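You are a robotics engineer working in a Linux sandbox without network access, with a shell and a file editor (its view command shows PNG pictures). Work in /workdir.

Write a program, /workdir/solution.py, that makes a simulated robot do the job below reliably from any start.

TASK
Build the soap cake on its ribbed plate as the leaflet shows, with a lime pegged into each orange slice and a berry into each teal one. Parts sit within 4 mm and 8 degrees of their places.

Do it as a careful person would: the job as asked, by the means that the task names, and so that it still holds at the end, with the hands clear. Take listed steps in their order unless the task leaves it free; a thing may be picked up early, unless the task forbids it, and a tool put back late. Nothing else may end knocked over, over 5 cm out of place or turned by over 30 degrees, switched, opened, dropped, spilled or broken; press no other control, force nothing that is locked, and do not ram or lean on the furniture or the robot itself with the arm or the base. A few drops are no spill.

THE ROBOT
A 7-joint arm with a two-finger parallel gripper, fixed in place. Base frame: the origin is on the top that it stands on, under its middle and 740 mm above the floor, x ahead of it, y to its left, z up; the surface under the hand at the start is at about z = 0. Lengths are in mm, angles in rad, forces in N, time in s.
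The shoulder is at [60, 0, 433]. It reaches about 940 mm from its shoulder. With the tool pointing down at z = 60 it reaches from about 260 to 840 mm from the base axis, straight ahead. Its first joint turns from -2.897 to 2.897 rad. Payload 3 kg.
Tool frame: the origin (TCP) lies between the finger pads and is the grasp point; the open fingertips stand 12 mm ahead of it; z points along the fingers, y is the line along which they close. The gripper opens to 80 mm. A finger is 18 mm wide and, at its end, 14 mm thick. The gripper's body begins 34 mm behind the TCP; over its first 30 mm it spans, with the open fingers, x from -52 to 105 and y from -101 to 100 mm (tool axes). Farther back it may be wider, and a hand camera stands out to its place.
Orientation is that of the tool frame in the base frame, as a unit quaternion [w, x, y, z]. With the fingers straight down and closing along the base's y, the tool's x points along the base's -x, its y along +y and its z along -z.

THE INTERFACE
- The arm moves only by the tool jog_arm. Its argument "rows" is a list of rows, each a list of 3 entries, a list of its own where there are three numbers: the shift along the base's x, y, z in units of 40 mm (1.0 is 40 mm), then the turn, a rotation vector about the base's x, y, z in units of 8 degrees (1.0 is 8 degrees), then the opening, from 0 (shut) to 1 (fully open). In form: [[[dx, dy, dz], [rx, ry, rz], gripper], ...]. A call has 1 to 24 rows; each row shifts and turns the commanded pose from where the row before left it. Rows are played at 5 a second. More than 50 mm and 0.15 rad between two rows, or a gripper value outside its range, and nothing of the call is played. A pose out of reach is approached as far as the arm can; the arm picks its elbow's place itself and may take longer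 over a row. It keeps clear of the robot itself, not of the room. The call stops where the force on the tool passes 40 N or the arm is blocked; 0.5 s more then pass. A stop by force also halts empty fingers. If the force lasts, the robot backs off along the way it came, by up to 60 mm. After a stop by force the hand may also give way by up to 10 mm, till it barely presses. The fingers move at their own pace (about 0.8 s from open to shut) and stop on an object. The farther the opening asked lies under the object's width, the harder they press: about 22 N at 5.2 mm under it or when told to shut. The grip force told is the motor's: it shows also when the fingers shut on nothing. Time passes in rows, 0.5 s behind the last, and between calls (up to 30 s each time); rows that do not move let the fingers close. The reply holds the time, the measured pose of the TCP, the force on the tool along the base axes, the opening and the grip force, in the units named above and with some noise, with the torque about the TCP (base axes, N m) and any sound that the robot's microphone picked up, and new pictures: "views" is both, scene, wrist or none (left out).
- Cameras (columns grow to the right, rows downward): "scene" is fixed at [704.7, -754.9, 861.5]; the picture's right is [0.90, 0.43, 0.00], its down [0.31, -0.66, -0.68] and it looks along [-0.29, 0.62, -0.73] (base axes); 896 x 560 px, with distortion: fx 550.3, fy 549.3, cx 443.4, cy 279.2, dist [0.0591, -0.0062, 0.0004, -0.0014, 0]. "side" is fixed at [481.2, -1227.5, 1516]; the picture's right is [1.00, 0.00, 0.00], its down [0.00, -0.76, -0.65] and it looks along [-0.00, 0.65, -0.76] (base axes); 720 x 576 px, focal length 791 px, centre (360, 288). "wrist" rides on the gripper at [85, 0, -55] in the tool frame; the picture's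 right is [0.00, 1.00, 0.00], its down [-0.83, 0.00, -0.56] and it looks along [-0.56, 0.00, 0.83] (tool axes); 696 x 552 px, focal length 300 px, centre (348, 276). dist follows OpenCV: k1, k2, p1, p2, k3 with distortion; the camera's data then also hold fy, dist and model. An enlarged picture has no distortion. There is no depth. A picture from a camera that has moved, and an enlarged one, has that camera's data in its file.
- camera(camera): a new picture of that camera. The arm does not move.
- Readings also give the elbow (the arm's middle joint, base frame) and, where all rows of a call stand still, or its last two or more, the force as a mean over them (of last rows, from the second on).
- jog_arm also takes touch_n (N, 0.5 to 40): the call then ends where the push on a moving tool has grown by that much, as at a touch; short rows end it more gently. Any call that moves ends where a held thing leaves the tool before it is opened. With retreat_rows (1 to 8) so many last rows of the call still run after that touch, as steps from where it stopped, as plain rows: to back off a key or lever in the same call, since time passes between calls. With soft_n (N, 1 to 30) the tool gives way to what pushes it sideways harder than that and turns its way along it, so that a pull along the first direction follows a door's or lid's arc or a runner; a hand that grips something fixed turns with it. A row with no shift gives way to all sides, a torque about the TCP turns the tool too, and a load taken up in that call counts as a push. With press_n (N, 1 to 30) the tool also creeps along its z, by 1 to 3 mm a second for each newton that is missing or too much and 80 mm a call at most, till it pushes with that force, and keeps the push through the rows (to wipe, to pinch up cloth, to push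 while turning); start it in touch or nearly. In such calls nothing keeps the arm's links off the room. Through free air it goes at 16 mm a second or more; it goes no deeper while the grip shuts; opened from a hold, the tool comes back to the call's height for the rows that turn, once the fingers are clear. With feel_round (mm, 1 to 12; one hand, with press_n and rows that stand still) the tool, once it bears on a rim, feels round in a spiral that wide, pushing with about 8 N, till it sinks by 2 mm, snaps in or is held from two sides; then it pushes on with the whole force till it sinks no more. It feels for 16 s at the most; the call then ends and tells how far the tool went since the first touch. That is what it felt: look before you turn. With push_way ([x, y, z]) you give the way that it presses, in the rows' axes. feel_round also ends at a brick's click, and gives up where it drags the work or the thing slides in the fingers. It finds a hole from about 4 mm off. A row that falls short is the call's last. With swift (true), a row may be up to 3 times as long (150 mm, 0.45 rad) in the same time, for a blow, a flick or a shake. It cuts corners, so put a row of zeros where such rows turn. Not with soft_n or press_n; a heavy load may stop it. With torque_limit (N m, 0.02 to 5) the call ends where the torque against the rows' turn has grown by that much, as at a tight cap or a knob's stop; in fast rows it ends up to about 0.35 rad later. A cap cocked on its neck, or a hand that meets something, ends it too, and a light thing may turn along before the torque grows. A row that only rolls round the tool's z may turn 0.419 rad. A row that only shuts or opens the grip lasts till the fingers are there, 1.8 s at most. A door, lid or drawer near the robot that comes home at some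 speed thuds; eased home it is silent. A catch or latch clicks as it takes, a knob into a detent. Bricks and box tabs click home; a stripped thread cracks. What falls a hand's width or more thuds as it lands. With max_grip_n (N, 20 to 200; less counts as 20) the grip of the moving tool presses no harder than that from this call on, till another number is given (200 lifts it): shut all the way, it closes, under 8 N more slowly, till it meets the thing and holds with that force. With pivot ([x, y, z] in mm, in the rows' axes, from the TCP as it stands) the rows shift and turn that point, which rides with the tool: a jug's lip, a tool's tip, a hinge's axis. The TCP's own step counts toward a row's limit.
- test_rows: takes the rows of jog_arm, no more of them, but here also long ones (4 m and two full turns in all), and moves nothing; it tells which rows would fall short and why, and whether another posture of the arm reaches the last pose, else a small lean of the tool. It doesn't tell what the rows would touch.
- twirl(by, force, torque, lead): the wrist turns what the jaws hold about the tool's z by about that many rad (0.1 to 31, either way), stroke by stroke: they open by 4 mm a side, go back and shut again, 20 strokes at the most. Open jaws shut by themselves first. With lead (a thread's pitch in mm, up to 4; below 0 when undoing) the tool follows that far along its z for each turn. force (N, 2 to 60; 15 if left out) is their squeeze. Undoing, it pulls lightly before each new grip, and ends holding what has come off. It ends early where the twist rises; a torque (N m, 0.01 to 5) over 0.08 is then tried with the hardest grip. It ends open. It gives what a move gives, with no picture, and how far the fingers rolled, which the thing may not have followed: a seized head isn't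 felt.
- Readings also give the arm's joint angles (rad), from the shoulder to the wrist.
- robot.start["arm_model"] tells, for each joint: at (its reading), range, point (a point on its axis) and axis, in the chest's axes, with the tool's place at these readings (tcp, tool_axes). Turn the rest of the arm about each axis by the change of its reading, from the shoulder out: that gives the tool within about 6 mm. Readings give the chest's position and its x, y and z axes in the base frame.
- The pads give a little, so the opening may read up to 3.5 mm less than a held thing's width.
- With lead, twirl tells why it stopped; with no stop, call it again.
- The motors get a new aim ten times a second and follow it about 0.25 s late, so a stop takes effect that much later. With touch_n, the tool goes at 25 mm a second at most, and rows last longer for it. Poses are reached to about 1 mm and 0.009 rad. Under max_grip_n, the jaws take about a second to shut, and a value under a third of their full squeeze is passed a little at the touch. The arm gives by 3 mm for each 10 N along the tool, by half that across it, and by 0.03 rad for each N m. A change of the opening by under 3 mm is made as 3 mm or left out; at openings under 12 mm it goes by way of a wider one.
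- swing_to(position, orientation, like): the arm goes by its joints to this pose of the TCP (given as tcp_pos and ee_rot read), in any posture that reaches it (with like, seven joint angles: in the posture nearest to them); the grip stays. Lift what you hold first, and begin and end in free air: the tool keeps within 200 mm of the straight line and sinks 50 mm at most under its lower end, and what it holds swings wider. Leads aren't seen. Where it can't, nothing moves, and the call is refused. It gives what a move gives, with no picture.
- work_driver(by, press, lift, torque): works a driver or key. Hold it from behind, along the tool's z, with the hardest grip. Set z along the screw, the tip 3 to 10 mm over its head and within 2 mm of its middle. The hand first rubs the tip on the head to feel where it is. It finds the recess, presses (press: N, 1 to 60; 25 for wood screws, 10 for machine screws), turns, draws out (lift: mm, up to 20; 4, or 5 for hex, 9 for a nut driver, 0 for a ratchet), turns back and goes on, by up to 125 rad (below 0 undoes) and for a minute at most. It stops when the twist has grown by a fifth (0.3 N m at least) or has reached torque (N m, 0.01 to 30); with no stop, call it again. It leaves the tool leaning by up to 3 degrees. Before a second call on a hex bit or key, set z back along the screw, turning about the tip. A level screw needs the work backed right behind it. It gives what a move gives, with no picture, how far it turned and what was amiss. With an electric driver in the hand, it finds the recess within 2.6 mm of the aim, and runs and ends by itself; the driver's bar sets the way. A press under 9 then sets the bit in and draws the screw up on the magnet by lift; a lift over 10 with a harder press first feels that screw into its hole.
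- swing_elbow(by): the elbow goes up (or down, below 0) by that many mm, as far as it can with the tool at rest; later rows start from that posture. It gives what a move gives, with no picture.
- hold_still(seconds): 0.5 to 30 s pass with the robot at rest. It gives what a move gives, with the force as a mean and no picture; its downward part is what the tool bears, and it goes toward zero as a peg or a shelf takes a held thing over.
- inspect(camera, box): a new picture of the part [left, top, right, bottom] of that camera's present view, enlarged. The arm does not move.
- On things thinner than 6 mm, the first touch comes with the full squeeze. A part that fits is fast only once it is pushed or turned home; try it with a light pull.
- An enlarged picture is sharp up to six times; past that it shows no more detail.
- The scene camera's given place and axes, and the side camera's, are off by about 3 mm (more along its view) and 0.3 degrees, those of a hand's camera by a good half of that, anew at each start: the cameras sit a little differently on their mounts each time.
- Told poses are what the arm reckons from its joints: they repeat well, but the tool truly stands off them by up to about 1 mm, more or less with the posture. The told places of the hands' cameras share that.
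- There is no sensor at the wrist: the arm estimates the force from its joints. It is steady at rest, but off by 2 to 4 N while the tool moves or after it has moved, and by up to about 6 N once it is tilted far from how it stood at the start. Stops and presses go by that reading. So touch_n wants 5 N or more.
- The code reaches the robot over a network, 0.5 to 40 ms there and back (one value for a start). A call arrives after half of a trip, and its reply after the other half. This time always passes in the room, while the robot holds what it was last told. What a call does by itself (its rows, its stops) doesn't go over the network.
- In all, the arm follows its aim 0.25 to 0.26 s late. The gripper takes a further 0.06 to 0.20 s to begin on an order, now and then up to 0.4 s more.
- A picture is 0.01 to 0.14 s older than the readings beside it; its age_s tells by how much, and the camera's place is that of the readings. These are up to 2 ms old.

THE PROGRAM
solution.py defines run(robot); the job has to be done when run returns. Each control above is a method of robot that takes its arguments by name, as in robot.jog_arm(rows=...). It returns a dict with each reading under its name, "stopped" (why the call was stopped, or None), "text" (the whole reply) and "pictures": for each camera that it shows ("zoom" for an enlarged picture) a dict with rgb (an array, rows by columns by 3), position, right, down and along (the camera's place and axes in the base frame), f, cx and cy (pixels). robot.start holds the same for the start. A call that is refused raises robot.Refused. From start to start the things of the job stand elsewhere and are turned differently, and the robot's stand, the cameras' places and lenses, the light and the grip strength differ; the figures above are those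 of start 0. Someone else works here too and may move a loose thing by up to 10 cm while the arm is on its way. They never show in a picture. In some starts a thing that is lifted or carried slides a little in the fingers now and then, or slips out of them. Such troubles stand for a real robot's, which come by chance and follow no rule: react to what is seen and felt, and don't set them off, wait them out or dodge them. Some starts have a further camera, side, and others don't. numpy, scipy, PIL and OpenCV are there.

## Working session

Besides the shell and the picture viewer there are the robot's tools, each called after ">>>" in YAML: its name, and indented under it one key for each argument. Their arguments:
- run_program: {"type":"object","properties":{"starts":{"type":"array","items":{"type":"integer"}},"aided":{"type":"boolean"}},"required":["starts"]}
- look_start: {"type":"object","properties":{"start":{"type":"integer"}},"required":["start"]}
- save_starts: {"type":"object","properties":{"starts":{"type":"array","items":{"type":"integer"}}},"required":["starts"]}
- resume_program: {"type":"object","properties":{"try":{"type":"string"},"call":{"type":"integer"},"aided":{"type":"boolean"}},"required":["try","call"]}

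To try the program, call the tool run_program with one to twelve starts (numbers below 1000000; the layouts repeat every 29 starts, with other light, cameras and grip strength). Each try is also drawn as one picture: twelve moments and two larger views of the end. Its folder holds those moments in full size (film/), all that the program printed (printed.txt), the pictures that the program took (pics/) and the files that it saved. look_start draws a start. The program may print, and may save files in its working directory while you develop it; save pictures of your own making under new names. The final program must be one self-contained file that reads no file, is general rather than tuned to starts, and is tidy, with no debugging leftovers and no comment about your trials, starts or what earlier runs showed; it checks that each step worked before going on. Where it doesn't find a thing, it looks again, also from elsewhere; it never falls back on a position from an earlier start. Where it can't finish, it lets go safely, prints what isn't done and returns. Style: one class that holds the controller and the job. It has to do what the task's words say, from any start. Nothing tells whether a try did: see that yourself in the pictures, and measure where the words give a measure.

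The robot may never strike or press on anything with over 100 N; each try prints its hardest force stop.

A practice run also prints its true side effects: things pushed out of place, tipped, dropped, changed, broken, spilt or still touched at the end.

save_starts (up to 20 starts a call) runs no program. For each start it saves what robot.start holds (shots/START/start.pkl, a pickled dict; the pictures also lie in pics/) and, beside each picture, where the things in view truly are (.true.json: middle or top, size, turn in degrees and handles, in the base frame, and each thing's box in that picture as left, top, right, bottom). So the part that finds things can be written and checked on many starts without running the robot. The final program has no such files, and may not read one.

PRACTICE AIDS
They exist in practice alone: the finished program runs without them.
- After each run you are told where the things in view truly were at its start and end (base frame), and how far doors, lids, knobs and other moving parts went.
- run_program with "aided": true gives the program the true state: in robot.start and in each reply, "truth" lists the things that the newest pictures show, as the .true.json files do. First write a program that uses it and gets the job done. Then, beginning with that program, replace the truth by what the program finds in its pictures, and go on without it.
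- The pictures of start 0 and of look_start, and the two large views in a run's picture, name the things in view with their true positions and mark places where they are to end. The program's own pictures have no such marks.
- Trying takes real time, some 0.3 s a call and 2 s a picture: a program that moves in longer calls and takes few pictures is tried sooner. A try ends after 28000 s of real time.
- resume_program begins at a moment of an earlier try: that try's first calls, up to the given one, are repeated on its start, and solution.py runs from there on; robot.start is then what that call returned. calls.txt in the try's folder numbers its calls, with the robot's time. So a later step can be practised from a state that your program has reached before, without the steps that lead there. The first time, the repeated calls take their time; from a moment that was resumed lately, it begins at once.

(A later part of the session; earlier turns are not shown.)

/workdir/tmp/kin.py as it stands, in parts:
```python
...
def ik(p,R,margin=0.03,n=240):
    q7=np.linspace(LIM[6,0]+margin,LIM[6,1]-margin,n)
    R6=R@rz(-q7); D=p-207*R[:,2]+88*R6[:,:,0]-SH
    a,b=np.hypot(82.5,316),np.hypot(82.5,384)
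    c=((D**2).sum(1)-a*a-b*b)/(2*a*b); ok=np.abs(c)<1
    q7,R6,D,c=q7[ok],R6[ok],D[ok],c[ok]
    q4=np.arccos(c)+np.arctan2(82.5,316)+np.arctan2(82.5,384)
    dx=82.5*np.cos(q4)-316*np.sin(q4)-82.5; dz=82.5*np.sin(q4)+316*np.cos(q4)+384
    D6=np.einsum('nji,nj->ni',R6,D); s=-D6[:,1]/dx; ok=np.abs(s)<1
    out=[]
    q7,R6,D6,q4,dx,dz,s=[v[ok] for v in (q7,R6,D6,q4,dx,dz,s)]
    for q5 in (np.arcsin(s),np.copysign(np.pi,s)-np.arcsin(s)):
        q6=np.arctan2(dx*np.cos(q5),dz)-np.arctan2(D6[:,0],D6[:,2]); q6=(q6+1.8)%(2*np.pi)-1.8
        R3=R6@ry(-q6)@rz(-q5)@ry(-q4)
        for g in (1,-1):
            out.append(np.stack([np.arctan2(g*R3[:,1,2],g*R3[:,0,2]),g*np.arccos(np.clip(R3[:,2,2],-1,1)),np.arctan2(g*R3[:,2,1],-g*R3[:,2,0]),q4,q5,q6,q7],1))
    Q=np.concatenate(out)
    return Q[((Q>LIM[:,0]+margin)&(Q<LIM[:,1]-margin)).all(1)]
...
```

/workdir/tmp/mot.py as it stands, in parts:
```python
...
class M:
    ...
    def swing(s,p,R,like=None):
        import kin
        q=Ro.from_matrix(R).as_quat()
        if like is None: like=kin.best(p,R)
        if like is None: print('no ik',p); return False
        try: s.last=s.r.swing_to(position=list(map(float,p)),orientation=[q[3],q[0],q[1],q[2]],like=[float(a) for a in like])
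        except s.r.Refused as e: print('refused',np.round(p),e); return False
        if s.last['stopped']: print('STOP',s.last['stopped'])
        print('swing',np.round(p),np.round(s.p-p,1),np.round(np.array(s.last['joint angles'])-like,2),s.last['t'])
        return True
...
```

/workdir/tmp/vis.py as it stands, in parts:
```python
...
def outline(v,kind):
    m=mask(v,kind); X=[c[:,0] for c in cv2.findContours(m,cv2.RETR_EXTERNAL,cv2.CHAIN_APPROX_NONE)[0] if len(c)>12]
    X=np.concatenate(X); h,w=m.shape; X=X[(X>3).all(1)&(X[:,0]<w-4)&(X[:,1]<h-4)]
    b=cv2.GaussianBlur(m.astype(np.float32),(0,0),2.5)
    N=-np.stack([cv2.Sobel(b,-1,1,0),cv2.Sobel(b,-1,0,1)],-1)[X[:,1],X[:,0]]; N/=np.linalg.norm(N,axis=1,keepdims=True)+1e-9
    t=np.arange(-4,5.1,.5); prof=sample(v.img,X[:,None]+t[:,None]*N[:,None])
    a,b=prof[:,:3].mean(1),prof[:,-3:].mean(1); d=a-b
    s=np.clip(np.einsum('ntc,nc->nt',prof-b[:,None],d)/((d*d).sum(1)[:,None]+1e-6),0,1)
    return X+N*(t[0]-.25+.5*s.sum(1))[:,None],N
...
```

View /workdir/tmp/m0.png

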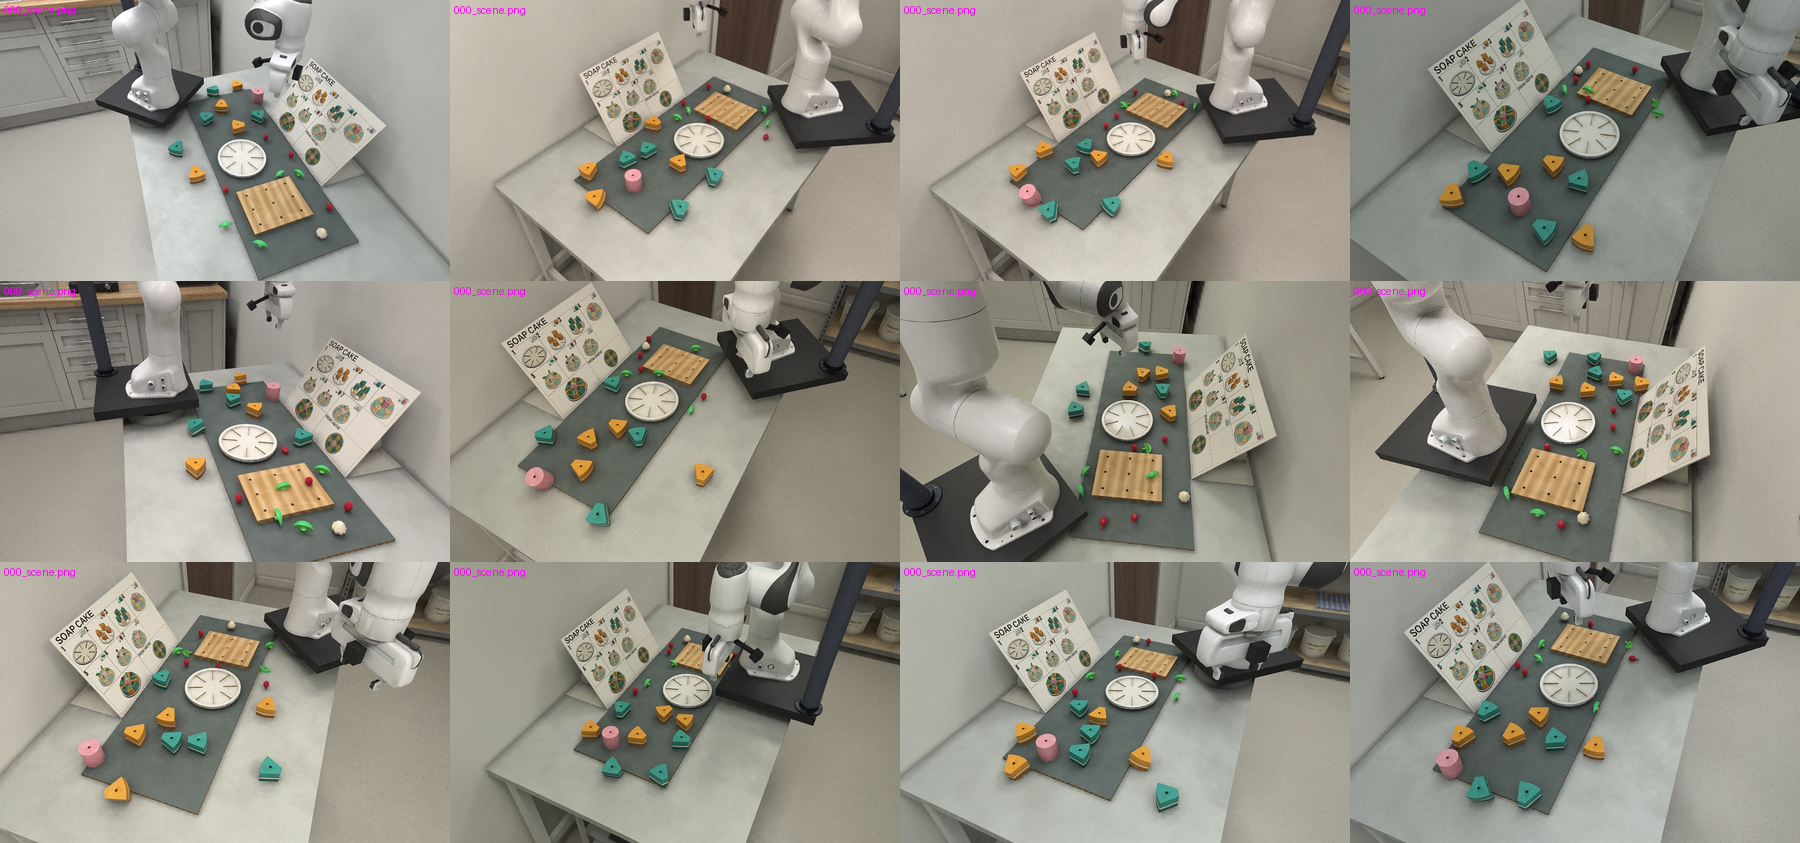

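```bash
mkdir -p /workdir/src && cd /workdir
cat > src/1_base.py <<'E'
"""Builds the soap cake: slices round the plate, the core in the middle, limes, berries and cream pegged on top.

The hand camera finds every part by fitting its known shape to coloured outlines. Grasps and moves are
planned against a height map of the table. Lengths are in mm, angles in rad, poses are 4 x 4 matrices.
"""
from types import SimpleNamespace as Record

import cv2
import numpy as np
from scipy.optimize import least_squares
from scipy.spatial import ConvexHull
from scipy.spatial.transform import Rotation

X, Y, Z = np.eye(3)
DEG = np.pi / 180


# ---------------------------------------------------------------- geometry

def shift(vector):
    """Pose (or stack of poses) that only moves."""
    vector = np.asarray(vector, float)
    result = np.tile(np.eye(4), vector.shape[:-1] + (1, 1))
    result[..., :3, 3] = vector
    return result


def turn(axis, angle=1.0):
    """Pose (or stack of poses) that only turns."""
    vector = np.asarray(angle, float)[..., None] * axis
    result = np.tile(np.eye(4), vector.shape[:-1] + (1, 1))
    result[..., :3, :3] = Rotation.from_rotvec(vector.reshape(-1, 3)).as_matrix().reshape(vector.shape + (3,))
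    return result


def frame(x, y, z, origin):
    result = shift(origin)
    u, _, v = np.linalg.svd(np.array([x, y, z], float).T)
    result[:3, :3] = u @ v
    return result


def carry(pose, points):
    """Points given in a pose's axes, in the axes that the pose is given in."""
    points = np.asarray(points, float)
    if points.ndim == 1:
        return pose[..., :3, :3] @ points + pose[..., :3, 3]
    return points @ np.swapaxes(pose[..., :3, :3], -1, -2) + pose[..., None, :3, 3]


def turn_between(start, end):
    return Rotation.from_matrix(end[:3, :3] @ start[:3, :3].T).as_rotvec()


def tilt(pose):
    return np.arccos(np.clip(pose[..., 2, 2], -1, 1))


def length(vector):
    return np.linalg.norm(vector, axis=-1)


def unit(vector):
    return vector / (length(vector)[..., None] + 1e-12)


def steps(count):
    return np.arange(count) * 2 * np.pi / count


def ring(radius, z, count):
    return np.c_[radius * np.cos(steps(count)), radius * np.sin(steps(count)), np.full(count, z)]


def lathe(profile, count=24):
    return np.concatenate([ring(radius, z, count) for radius, z in profile])


def lattice(*axes):
    return np.stack(np.meshgrid(*axes, indexing="ij"), -1).reshape(-1, len(axes)).astype(float)


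def skin(box, spacing):
    """Points on the faces of a box, given as its ranges along x, y and z."""
    points = lattice(*[np.linspace(low, high, int(np.ceil((high - low) / spacing)) + 1) for low, high in box])
    return points[(np.isclose(points, points.min(0)) | np.isclose(points, points.max(0))).any(1)]


# ---------------------------------------------------------------- the things

MAT_SIZE, MAT_TOP = (836, 330), 9.0
BOARD_SIZE, BOARD_TOP = (205, 162), 25.0
PLATE_FLOOR, RIB_TOP = 25.0, 27.7
SLICE_HEIGHT, SLICE_RADIUS, SLICE_HOLE = 40.0, 56.0, 2.6
CORE_HEIGHT, CORE_RADIUS = 58.0, 26.5
PEG_LENGTH, HOLE_RADIUS = 12.0, 3.7
RECIPE = ("orange", "teal", "core", "lime", "berry", "cream")
SLICES, TOPPINGS = ("orange", "teal"), ("lime", "berry", "cream")


def slice_shape():
    angles = np.linspace(-1, 1, 9) * np.arcsin(29.7 / 80)
    outline = np.r_[[[-26.5, -10.1], [-26.5, 10.1]], np.c_[80 * np.cos(angles) - 53.6, 80 * np.sin(angles)]]
    return [np.concatenate([np.c_[outline, np.full(len(outline), z)] for z in (0, SLICE_HEIGHT)])]


def lime_shape():
    a = np.linspace(0, np.pi, 21)
    faces = [np.c_[side * (0.3 + 6.0 * np.sin(a) ** 1.14), 23.3 * np.cos(a), 12.7 + height * np.sin(a)]
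             for side, height in ((-1, 19.5), (0, 19.8), (1, 19.5))]
    return [np.concatenate(faces), lathe([(7.15, 12.4), (7.15, 14.4)], 16), PEG]


PEG = lathe([(1.9, 0), (2.7, 1.2), (2.7, 13)], 12)
# A shape is a list of convex pieces. Its origin is under its middle; a slice's x points to its wide end.
SHAPES = {
    "orange": slice_shape(),
    "teal": slice_shape(),
    "core": [lathe([(CORE_RADIUS, 0), (CORE_RADIUS, CORE_HEIGHT)], 48)],
    "lime": lime_shape(),
    "berry": [lathe([(4.7, 11.5), (7.1, 13), (9.6, 15.5), (9.9, 19.5), (9.7, 24), (9, 28), (7, 30.5), (5.4, 33)]), PEG],
    "cream": [lathe([(13.8, 12), (15.4, 14), (16.6, 17), (16.5, 21), (11.5, 29), (0.5, 42)]), PEG],
    "plate": [lathe([(93.7, 20.5), (93.7, 29.5)], 64)],
}
CORNERS = {kind: np.concatenate(pieces) for kind, pieces in SHAPES.items()}
MIDDLE = {kind: (points.min(0) + points.max(0)) / 2 for kind, points in CORNERS.items()}
REACH = {kind: length(CORNERS[kind] - MIDDLE[kind]).max() for kind in SHAPES}
HOLES = {"orange": (SLICE_HOLE, 0, SLICE_HEIGHT), "teal": (SLICE_HOLE, 0, SLICE_HEIGHT), "core": (0, 0, CORE_HEIGHT)}
# The ways in which a kind can rest on a flat top, upright first.
ON_SIDE = turn(X, 90 * DEG) @ turn(Z, 22.5 * DEG)
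RESTS = {
    "orange": [np.eye(4), ON_SIDE, turn(Y, 90 * DEG)],
    "teal": [np.eye(4), ON_SIDE, turn(Y, 90 * DEG)],
    "core": [np.eye(4), turn(Y, 90 * DEG)],
    "lime": [np.eye(4), turn(Y, 92 * DEG), turn(Y, 125 * DEG), turn(Y, np.pi)],
    "berry": [np.eye(4), turn(Y, 90 * DEG), turn(Y, 65 * DEG), turn(Y, np.pi)],
    "cream": [np.eye(4), turn(Y, 48 * DEG), turn(Y, 128 * DEG)],
}
# Hue from and to (degrees), saturation from and to, least brightness; after white balance.
COLOURS = {
    "orange": (24, 42, 0.57, 1.1, 0.12),
    "teal": (158, 186, 0.36, 1.1, 0.07),
    "core": (325, 372, 0.17, 0.46, 0.2),
    "lime": (88, 148, 0.27, 1.1, 0.1),
    "berry": (335, 370, 0.47, 1.1, 0.08),
    "cream": (15, 75, 0.08, 0.34, 0.15),
    "wood": (24, 44, 0.24, 0.57, 0.2),
    "plate": (0, 360, -1, 0.15, 0.5),
}


def middle(kind, pose):
    return carry(pose, MIDDLE[kind])


# ---------------------------------------------------------------- the robot

SHOULDER = np.array([60.0, 0, 433])
LIMITS = np.array([[-2.862, 2.862], [-1.727, 1.727], [-2.862, 2.862], [0.105, 3.036],
                   [-2.862, 2.862], [-0.575, 3.124], [-3.647, 2.076]])
STAND = ((-198, 150), (-130, 217), (0, 98))
# Boxes in the tool frame; a finger's y counts from its pad's face.
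FINGER_BOXES = (((-9, 9), (0, 14), (-5, 12)), ((-10, 10), (3, 20), (-13, -5)), ((-10.5, 10.5), (7, 26), (-34, -13)))
BODY_BOXES = (((-19, 19), (-102, 102), (-50, -34)), ((-27, 27), (-102, 102), (-105, -50)),
              ((-52, -20), (-16, 16), (-80, -42)), ((76, 108), (-13, 13), (-79, -46)),
              ((25, 80), (-8, 8), (-98, -64)), ((-42, 42), (-88, 105), (-160, -105)))
FINGER_SKIN = np.concatenate([skin(box, 4.5) for box in FINGER_BOXES])
BODY_SKIN = np.concatenate([skin(box, 14) for box in BODY_BOXES])
BOWL = lathe([(np.cos(a), -np.sin(a)) for a in np.arange(0, 91, 15) * DEG], 20)


def finger_points(opening):
    one = FINGER_SKIN + Y * opening / 2
    return np.r_[one, one * [1, -1, 1]]


def arm_frames(joints):
    """The frames of the elbow, the wrist and the tool at these joint angles."""
    q = np.moveaxis(np.asarray(joints, float), -1, 0)
    elbow = shift(SHOULDER) @ turn(Z, q[0]) @ turn(Y, q[1]) @ turn(Z, q[2]) @ shift([82.5, 0, 316]) @ turn(Y, q[3])
    wrist = elbow @ shift([-82.5, 0, 384]) @ turn(Z, q[4]) @ turn(Y, q[5])
    return elbow, wrist, wrist @ shift([-88, 0, 207]) @ turn(Z, q[6])


def arm_points(joints):
    """The undersides of balls that wrap the forearm and the wrist."""
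    elbow, wrist, _ = arm_frames(joints)
    balls = [(carry(wrist, centre), radius) for centre, radius in
             (((0, 0, 0), 62), ((0, 75, 0), 55), ((0, -75, 0), 55), ((-88, 0, 0), 58), ((-88, 0, 50), 50))]
    balls += [(carry(elbow, (-82.5, 0, z)), 85) for z in (60, 170, 280)]
    return np.concatenate([centre[..., None, :] + radius * BOWL for centre, radius in balls], -2)


def postures(tool):
    """Joint angles that reach a tool pose, for many settings of the last joint."""
    q7 = np.linspace(LIMITS[6, 0], LIMITS[6, 1], 300)
    wrist = tool @ turn(Z, -q7) @ shift([88, 0, -207])
    span = np.einsum("nji,nj->ni", wrist[:, :3, :3], wrist[:, :3, 3] - SHOULDER)
    upper, lower = np.hypot(82.5, 316), np.hypot(82.5, 384)
    bend = ((span ** 2).sum(1) - upper ** 2 - lower ** 2) / (2 * upper * lower)
    q4 = np.arccos(np.clip(bend, -1, 1)) + np.arctan2(82.5, 316) + np.arctan2(82.5, 384)
    across, along = 82.5 * np.cos(q4) - 316 * np.sin(q4) - 82.5, 82.5 * np.sin(q4) + 316 * np.cos(q4) + 384
    sine = -span[:, 1] / across
    valid = (np.abs(bend) < 0.9995) & (np.abs(sine) < 1)
    if not valid.any():
        return np.empty((0, 7))
    q7, wrist, span, q4, across, along, sine = (a[valid] for a in (q7, wrist, span, q4, across, along, sine))
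    found = []
    for q5 in (np.arcsin(sine), np.copysign(np.pi, sine) - np.arcsin(sine)):
        q6 = np.arctan2(across * np.cos(q5), along) - np.arctan2(span[:, 0], span[:, 2])
        q6 = (q6 + 1.8) % (2 * np.pi) - 1.8
        top = wrist @ turn(Y, -q6) @ turn(Z, -q5) @ turn(Y, -q4)
        for side in (1, -1):
            found.append(np.c_[np.arctan2(side * top[:, 1, 2], side * top[:, 0, 2]), side * tilt(top),
                               np.arctan2(side * top[:, 2, 1], -side * top[:, 2, 0]), q4, q5, q6, q7])
    found = np.concatenate(found)
    return found[((found > LIMITS[:, 0] + 0.04) & (found < LIMITS[:, 1] - 0.04)).all(1)]


def awkwardness(joints):
    """Low for postures with the elbow up, the wrist unflipped and every joint away from its limits."""
    room = np.minimum(joints - LIMITS[:, 0], LIMITS[:, 1] - joints)
    return (0.5 * joints[..., 2] ** 2 + 0.15 * joints[..., 4] ** 2 + 20 * (np.maximum(0, 0.3 - room) ** 2).sum(-1)
            + 8 * np.maximum(0, 0.9 - joints[..., 3]) ** 2)


E
cat > src/2_vision.py <<'E'
# ---------------------------------------------------------------- pictures

def white_gains(rgb):
    """The colour cast of a picture, from its bright and nearly grey pixels."""
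    pixels = rgb.reshape(-1, 3)[::7].astype(float) + 1
    high, low = pixels.max(1), pixels.min(1)
    pixels = pixels[(high - low < 0.3 * high) & (high > np.median(high)) & (high < 250)]
    return np.median(pixels / pixels.mean(1, keepdims=True), 0)


def make_view(picture, gains, correction=np.eye(4), tool=None, opening=80.0):
    rgb = np.ascontiguousarray(picture["rgb"])
    focal, cx, cy = picture["f"], picture["cx"], picture["cy"]
    if np.any(picture.get("dist", 0)):
        lens = np.array([[focal, 0, cx], [0, picture.get("fy", focal), cy], [0, 0, 1]])
        rgb = cv2.undistort(rgb, lens, np.array(picture["dist"], float), None,
                            np.array([[focal, 0, cx], [0, focal, cy], [0, 0, 1]]))
    image = cv2.GaussianBlur((rgb * (gains.min() / gains)).astype(np.float32), (0, 0), 0.7)
    told = frame(picture["right"], picture["down"], picture["along"], picture["position"])
    return Record(image=np.round(image).astype(np.uint8), told=told, camera=told @ correction, focal=focal,
                  centre=np.array([cx, cy]), tool=tool, opening=opening, masks={}, outlines={})


def project(view, points):
    """Pixels and depths of points."""
    local = (points - view.camera[:3, 3]) @ view.camera[:3, :3]
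    depth = np.maximum(local[..., 2], 1e-3)
    return local[..., :2] / depth[..., None] * view.focal + view.centre, depth


def in_picture(view, pixels, border=2):
    return ((pixels > border) & (pixels < np.array(view.image.shape[1::-1]) - 1 - border)).all(-1)


def sample(image, pixels):
    """An image's values at a 2D array of pixels."""
    pixels = np.clip(pixels, -1e4, 1e4).astype(np.float32)
    return cv2.remap(image, pixels[..., 0], pixels[..., 1], cv2.INTER_LINEAR,
                     borderMode=cv2.BORDER_REPLICATE).astype(np.float32)


def hand_boxes(opening):
    fingers = [(x, sorted(side * (np.array(y) + opening / 2)), z) for x, y, z in FINGER_BOXES for side in (1, -1)]
    return np.array(fingers + list(BODY_BOXES[:2]), float)


def behind_hand(view, points):
    """Which points the hand hides from its own camera."""
    if view.tool is None:
        return np.zeros(len(points), bool)
    back = np.linalg.inv(view.tool)
    eye = carry(back, view.camera[:3, 3])
    boxes = hand_boxes(view.opening) + [-0.5, 0.5]
    ends = (boxes - eye[:, None]) / (carry(back, points) - eye + 1e-9)[:, None, :, None]
    enter, leave = ends.min(-1).max(-1), ends.max(-1).min(-1)
    return ((enter < leave) & (enter < 1) & (leave > 0)).any(1)


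def uncovered(view):
    """Image that is 1 where the hand does not stand in the picture."""
    free = np.ones(view.image.shape[:2], np.uint8)
    if view.tool is not None:
        for box in hand_boxes(view.opening) + [-2, 2]:
            pixels, depth = project(view, carry(view.tool, skin(box, 30)))
            cv2.fillConvexPoly(free, cv2.convexHull(pixels[depth > 10].astype(np.int32)), 0)
    return free


def colour_mask(view, kind):
    if kind not in view.masks:
        hue_low, hue_high, pale, strong, dark = COLOURS[kind]
        hue, saturation, value = cv2.split(cv2.cvtColor(view.image.astype(np.float32) / 255, cv2.COLOR_RGB2HSV))
        mask = ((hue - hue_low) % 360 <= hue_high - hue_low) & (saturation > pale) & (saturation < strong)
        mask = (mask & (value > dark)).astype(np.uint8)
        for operation in (cv2.MORPH_OPEN, cv2.MORPH_CLOSE):
            mask = cv2.morphologyEx(mask, operation, np.ones((3, 3)))
        view.masks[kind] = mask
    return view.masks[kind]


def outline(view, kind):
    """Evenly spaced sub-pixel points on the borders of a colour, with their outward normals."""
    if kind not in view.outlines:
        mask = colour_mask(view, kind)
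        contours = [c[:, 0] for c in cv2.findContours(mask, cv2.RETR_EXTERNAL, cv2.CHAIN_APPROX_NONE)[0] if len(c) > 12]
        pixels = np.concatenate(contours + [np.empty((0, 2), int)])[:60000:2]
        pixels = pixels[in_picture(view, pixels, 4)]
        normals = np.empty((0, 2))
        if len(pixels):
            soft = cv2.GaussianBlur(mask.astype(np.float32), (0, 0), 2.5)
            slope = np.stack([cv2.Sobel(soft, -1, 1, 0), cv2.Sobel(soft, -1, 0, 1)], -1)
            normals = -unit(slope[pixels[:, 1], pixels[:, 0]])
            offsets = np.arange(-4, 5.1, 0.5)
            profile = sample(view.image, pixels[:, None] + offsets[:, None] * normals[:, None])
            outside = profile[:, -3:].mean(1)
            contrast = profile[:, :3].mean(1) - outside
            share = np.einsum("ntc,nc->nt", profile - outside[:, None], contrast) / (length(contrast)[:, None] ** 2 + 1)
            pixels = pixels + normals * (offsets[0] - 0.25 + 0.5 * np.clip(share, 0, 1).sum(1))[:, None]
        view.outlines[kind] = pixels, normals
    return view.outlines[kind]


# ---------------------------------------------------------------- fitting shapes to outlines

def silhouette_gaps(view, kind, pose, pixels):
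    """For picture points: their distance (mm) outside a shape's silhouette, its normal and its 3D point there."""
    gaps, normals = np.full(len(pixels), np.inf), np.zeros((len(pixels), 2))
    points = np.zeros((len(pixels), 3))
    for piece in SHAPES[kind]:
        corners = carry(pose, piece)
        flat = project(view, corners)[0]
        first = cv2.convexHull(flat.astype(np.float32), returnPoints=False)[:, 0]
        second = np.roll(first, -1)
        edges = flat[second] - flat[first]
        outward = unit(edges[:, ::-1] * [1, -1])
        distance = pixels @ outward.T - (outward * flat[first]).sum(1)
        side, distance = distance.argmax(1), distance.max(1)
        share = ((pixels - flat[first[side]]) * edges[side]).sum(1) / (length(edges[side]) ** 2 + 1e-9)
        on_edge = corners[first[side]] + np.clip(share, 0, 1)[:, None] * (corners[second] - corners[first])[side]
        nearer = distance < gaps
        gaps[nearer], normals[nearer], points[nearer] = distance[nearer], outward[side[nearer]], on_edge[nearer]
    return gaps * project(view, points)[1] / view.focal, normals, points


def nearby_outline(view, kind, pose, slack):
    """Up to some 200 outline points round a shape, and how many mm of outline each stands for."""
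    pixels, normals = outline(view, kind)
    centre, depth = project(view, middle(kind, pose))
    scale = depth / view.focal
    near = np.flatnonzero(length(pixels - centre) * scale < 1.3 * REACH[kind] + slack)
    stride = len(near) // 200 + 1
    return Record(view=view, pixels=pixels[near[::stride]], normals=normals[near[::stride]],
                  spacing=2.2 * stride * scale)


def trust(sigmas, axes=np.eye(4)):
    """Information matrix for a pose: shifts (mm) and turns (degrees) along and about the given axes."""
    basis = np.kron(np.eye(2), axes[:3, :3])
    return basis @ np.diag((np.array(sigmas, float) * np.repeat([1, DEG], 3)) ** -2) @ basis.T


def fit(views, kind, pose, information, slack=6.0):
    """Moves a shape onto the outlines in the views. Returns its pose and the share of its rim that they bear out."""
    start, pose = pose, pose.copy()
    data = [d for d in (nearby_outline(view, kind, pose, slack) for view in views) if len(d.pixels)]
    finest = 0.9 if kind == "cream" else 0.45
    explained = 0.0
    for scale in np.r_[np.geomspace(slack, finest, 9), [finest] * 3]:
        centre = middle(kind, pose)
        matrix = information.copy()
        pull = information @ np.r_[middle(kind, start) - centre, turn_between(pose, start)]
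        explained = 0.0
        for d in data:
            gaps, normals, points = silhouette_gaps(d.view, kind, pose, d.pixels)
            usable = ((normals * d.normals).sum(1) > (0.0 if scale > 3 else 0.6)) & ~behind_hand(d.view, points)
            weights = usable * d.spacing / (1 + (gaps / scale) ** 2) ** 2 / (1.5 * scale ** 2)
            lean = -(normals * (d.pixels - d.view.centre)).sum(1) / d.view.focal
            push = np.c_[normals, lean] @ d.view.camera[:3, :3].T
            jacobian = np.c_[push, np.cross(points - centre, push)]
            matrix += jacobian.T @ (weights[:, None] * jacobian)
            pull += jacobian.T @ (weights * gaps)
            explained += d.spacing * (usable * np.exp(-0.5 * (gaps / (1.6 * finest)) ** 2)).sum()
        step = np.linalg.solve(matrix, pull)
        pose = shift(centre + step[:3]) @ turn(step[3:]) @ shift(-centre) @ pose
    rim = 0.0
    for view in views:
        pixels, depth = project(view, carry(pose, CORNERS[kind]))
        rim += cv2.arcLength(cv2.convexHull(pixels.astype(np.float32)), True) * depth.mean() / view.focal
    return pose, explained / rim


def find_hole(view, place, axes=np.eye(4), search=6.0):
    """The middle of a dark peg hole near a place on a flat face, or None."""
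    ticks = np.arange(-search - 6, search + 6, 0.25)
    patch = place + lattice(ticks, ticks, [0]) @ axes[:3, :3].T
    pixels = project(view, patch)[0]
    if not in_picture(view, pixels).all():
        return None
    value = sample(view.image, pixels.reshape(len(ticks), -1, 2)).max(-1)
    dark = (value < 0.68 * np.median(value)) & ~behind_hand(view, patch).reshape(value.shape)
    dark = cv2.morphologyEx(dark.astype(np.uint8), cv2.MORPH_OPEN, np.ones((5, 5)))
    for contour in cv2.findContours(dark, cv2.RETR_EXTERNAL, cv2.CHAIN_APPROX_NONE)[0]:
        (column, row), radius = cv2.minEnclosingCircle(contour)
        if abs(radius / 4 - HOLE_RADIUS) < 0.7 and cv2.contourArea(contour) > 0.6 * np.pi * radius ** 2:
            return place + axes[:3, :2] @ (ticks[0] + np.array([row, column]) / 4)
    return None


def recognise(views, kind, place):
    """The best pose for a part of this kind near a place, whichever way it rests, and its support."""
    best = (None, 0.0)
    for rest in RESTS[kind]:
        upright_and_round = abs(rest[2, 2]) > 0.99 and kind in ("core", "berry", "cream")
        for heading in steps(1 if upright_and_round else 8):
            guess = shift(place) @ turn(Z, heading) @ rest @ shift(-MIDDLE[kind])
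            found = fit(views, kind, guess, trust([10, 10, 10, 6, 6, 30]), 12.0)
            best = max(best, found, key=lambda pair: pair[1])
        if best[1] > 0.8:
            break
    if best[0] is None:
        return best
    pose, support = fit(views, kind, best[0], trust([10, 10, 10, 30, 30, 30]), 3.0)
    if kind in HOLES:
        flipped = pose @ shift(Z * HOLES[kind][2]) @ turn(X, np.pi)
        pose = max(pose, flipped, key=lambda option: hole_evidence(views, kind, option))
    if tilt(pose) < (6 if kind in ("berry", "cream") else 3) * DEG:
        level = turn(Z, np.arctan2(pose[1, 0], pose[0, 0]))
        pose = shift(middle(kind, pose)) @ level @ shift(-MIDDLE[kind])
    return pose, support


def hole_evidence(views, kind, pose):
    """Counts up where a view shows the hole that this pose puts before it, and a little down where it does not."""
    place = carry(pose, HOLES[kind])
    facing = [view for view in views if unit(view.camera[:3, 3] - place) @ pose[:3, 2] > 0.3]
    return sum(3 if find_hole(view, place, pose, 3.0) is not None else -1 for view in facing)


# ---------------------------------------------------------------- maps of the table top

def top_view(views, images, centre, half, cell, z):
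    """The images laid on a level plane round a centre and averaged (rows along x), and how many show each cell."""
    ticks = np.arange(-half, half + cell / 2, cell)
    plane = lattice(centre[0] + ticks, centre[1] + ticks, [z]).reshape(len(ticks), -1, 3)
    total, count = np.zeros((2,) + plane.shape[:2], np.float32)
    for view, image in zip(views, images):
        pixels = project(view, plane)[0]
        shown = in_picture(view, pixels) * sample(uncovered(view), pixels)
        total += shown * sample(image.astype(np.float32), pixels)
        count += shown
    return Record(value=total / np.maximum(count, 1), count=count, plane=plane, cell=cell)


def brightness(view):
    """Logarithm of a view's brightness."""
    return np.log(view.image.mean(-1) + 8)


def find_plate(views):
    """Roughly where a bright disc of the plate's size lies on a dark ground, or None."""
    score = 0
    for view in views:
        top = top_view([view], [brightness(view)], (0, 0), 1000, 5, RIB_TOP)
        contrasts = []
        for inner, outer in zip(ring(78 / 5, 0, 24), ring(112 / 5, 0, 24)):
            (a, seen_a), (b, seen_b) = ([np.roll(m, -np.round(spot[:2]).astype(int), (0, 1))
                                         for m in (top.value, top.count)] for spot in (inner, outer))
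            contrasts.append(np.clip(a - b, -0.7, 0.7) * seen_a * seen_b)
        score = score + np.mean(contrasts, 0)
    score = cv2.GaussianBlur(score, (0, 0), 2)
    return top.plane.reshape(-1, 3)[score.argmax()] * [1, 1, 0] if score.max() > 0.25 else None


def find_rectangle(top, size, guess, play):
    """The pose of the rectangle of this size whose inside stands out most from its outside in a top view."""
    half = np.array(size) / 2
    along = np.linspace(-0.95, 0.95, 40)
    rim = np.concatenate([np.c_[along, np.full(40, side)][:, ::order] for side in (1, -1) for order in (1, -1)])
    outward = np.c_[np.trunc(rim), np.zeros(len(rim))]
    rim = np.c_[rim * half, np.zeros(len(rim))]
    best, headings = shift(guess), steps(120)[:60]
    for step, width in ((play / 6, 14), (4, 7), (1, 3), (0.4, 2.5)):
        ticks = np.arange(-6, 7) * step
        options = (best @ turn(Z, headings)[:, None] @ shift(lattice(ticks, ticks, [0]))).reshape(-1, 4, 4)
        cells = [(carry(options, rim + side * width * outward) - top.plane[0, 0])[..., 1::-1] / top.cell
                 for side in (-1, 1)]
        shown = np.minimum(*[sample(top.count, c) for c in cells]) >= 1
        contrast = np.clip(sample(top.value, cells[0]) - sample(top.value, cells[1]), -0.8, 0.8)
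        best, headings = options[(contrast * shown).sum(1).argmax()], np.arange(-6, 7) * step / (2 * half[0])
    return best


def rib_heading(views, centre):
    """The heading of a sector's middle, from the gold ribs on either side of it."""
    spots = np.stack([centre + ring(radius, RIB_TOP - 0.7, 720) for radius in np.arange(42, 78, 2)])
    phase = 0
    for view in views:
        pixels = project(view, spots)[0]
        colour = sample(view.image, pixels)
        gold = np.maximum(0, (colour[..., 0] - colour[..., 2]) / (colour[..., 0] + 1) - 0.15)
        phase += (gold * in_picture(view, pixels) * np.exp(8j * steps(720))).sum()
    return np.angle(-phase) / 8


def find_leaflet(views):
    """Points of the printed sheet, by stereo: those on the steep plane that most matched features share."""
    sift = cv2.SIFT_create(3000)
    features = [sift.detectAndCompute(cv2.cvtColor(view.image, cv2.COLOR_RGB2GRAY), uncovered(view)) for view in views]
    cloud = []
    for i, j in zip(*np.triu_indices(len(views), 1)):
        pairs = cv2.BFMatcher().knnMatch(features[i][1], features[j][1], k=2)
        pairs = [(best.queryIdx, best.trainIdx) for best, second in pairs if best.distance < 0.8 * second.distance]
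        for pair in pairs:
            eyes = [views[k].camera[:3, 3] for k in (i, j)]
            rays = [views[k].camera[:3, :3] @ np.r_[(features[k][0][n].pt - views[k].centre) / views[k].focal, 1]
                    for k, n in zip((i, j), pair)]
            depths = np.linalg.lstsq(np.c_[rays[0], -rays[1]], eyes[1] - eyes[0], rcond=None)[0]
            ends = [eye + depth * ray for eye, depth, ray in zip(eyes, depths, rays)]
            if length(ends[0] - ends[1]) < 3 and depths.min() > 0 and 35 < ends[0][2] < 320:
                cloud.append((ends[0] + ends[1]) / 2)
    cloud, best = np.array(cloud), np.empty((0, 3))
    random = np.random.default_rng(0)
    for _ in range(600 if len(cloud) > 20 else 0):
        a, b, c = cloud[random.choice(len(cloud), 3, replace=False)]
        normal = unit(np.cross(b - a, c - a))
        on_plane = cloud[np.abs((cloud - a) @ normal) < 4]
        if 0.2 < abs(normal[2]) < 0.8 and len(on_plane) > len(best):
            best = on_plane
    return best


def calibrate(views, centre):
    """How the hand camera truly sits, and the plate's centre, from the plate's rim seen from several sides."""
    data = [nearby_outline(view, "plate", shift(centre), 10) for view in views]

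    def correction(x):
        return shift(x[:3]) @ turn(x[3:6] / 100)

    def residuals(x, scale):
        result = [x[:6] / [4, 4, 4, 0.5, 0.5, 0.5], x[8:] / 0.4]
        for d, wobble in zip(data, x[8:].reshape(-1, 3)):
            d.view.camera = shift(wobble) @ d.view.told @ correction(x)
            gaps = silhouette_gaps(d.view, "plate", shift([x[6], x[7], 0]), d.pixels)[0]
            result.append(2 * gaps / np.hypot(gaps, scale))
        return np.concatenate(result)

    x = np.r_[np.zeros(6), centre[:2], np.zeros(3 * len(views))]
    for scale in (6, 2, 0.6):
        x = least_squares(residuals, x, args=(scale,), max_nfev=15).x
    return correction(x), np.r_[x[6:8], 0]


# ---------------------------------------------------------------- height map

def paint(ground, corners):
    """Raises a height map to the top of a convex piece."""
    low = np.maximum(np.floor(corners.min(0)[:2] - ground.origin).astype(int), 0)
    high = np.minimum(np.ceil(corners.max(0)[:2] - ground.origin).astype(int) + 1, ground.height.shape)
    if (high <= low).any():
        return
    x, y = np.ogrid[low[0]:high[0], low[1]:high[1]]
    x, y = x + ground.origin[0], y + ground.origin[1]
    top, bottom = np.full(high - low, corners[:, 2].max()), np.full(high - low, -1e3)
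    for a, b, c, d in np.unique(ConvexHull(corners).equations.round(4), axis=0):
        level = -(a * x + b * y + d) / (c if abs(c) > 1e-3 else 1e-3)
        top, bottom = (top, np.maximum(bottom, level)) if c < -1e-3 else (np.minimum(top, level), bottom)
    window = ground.height[low[0]:high[0], low[1]:high[1]]
    window[:] = np.where(top >= bottom - 0.5, np.maximum(window, top), window)


def widened(ground, margin):
    """The height map with everything on it grown sideways by a margin."""
    if margin not in ground.grown:
        disc = cv2.getStructuringElement(cv2.MORPH_ELLIPSE, (2 * margin + 1,) * 2)
        ground.grown[margin] = cv2.dilate(ground.height, disc)
    return ground.grown[margin]


def headroom(ground, points, margin):
    """How far the lowest of the points (the last axis but one) lies over the widened height map."""
    cells = np.clip(np.rint(points[..., :2] - ground.origin).astype(int), 0, len(ground.height) - 1)
    return (points[..., 2] - widened(ground, margin)[cells[..., 0], cells[..., 1]]).min(-1)


E
```

```text
(no output)
```

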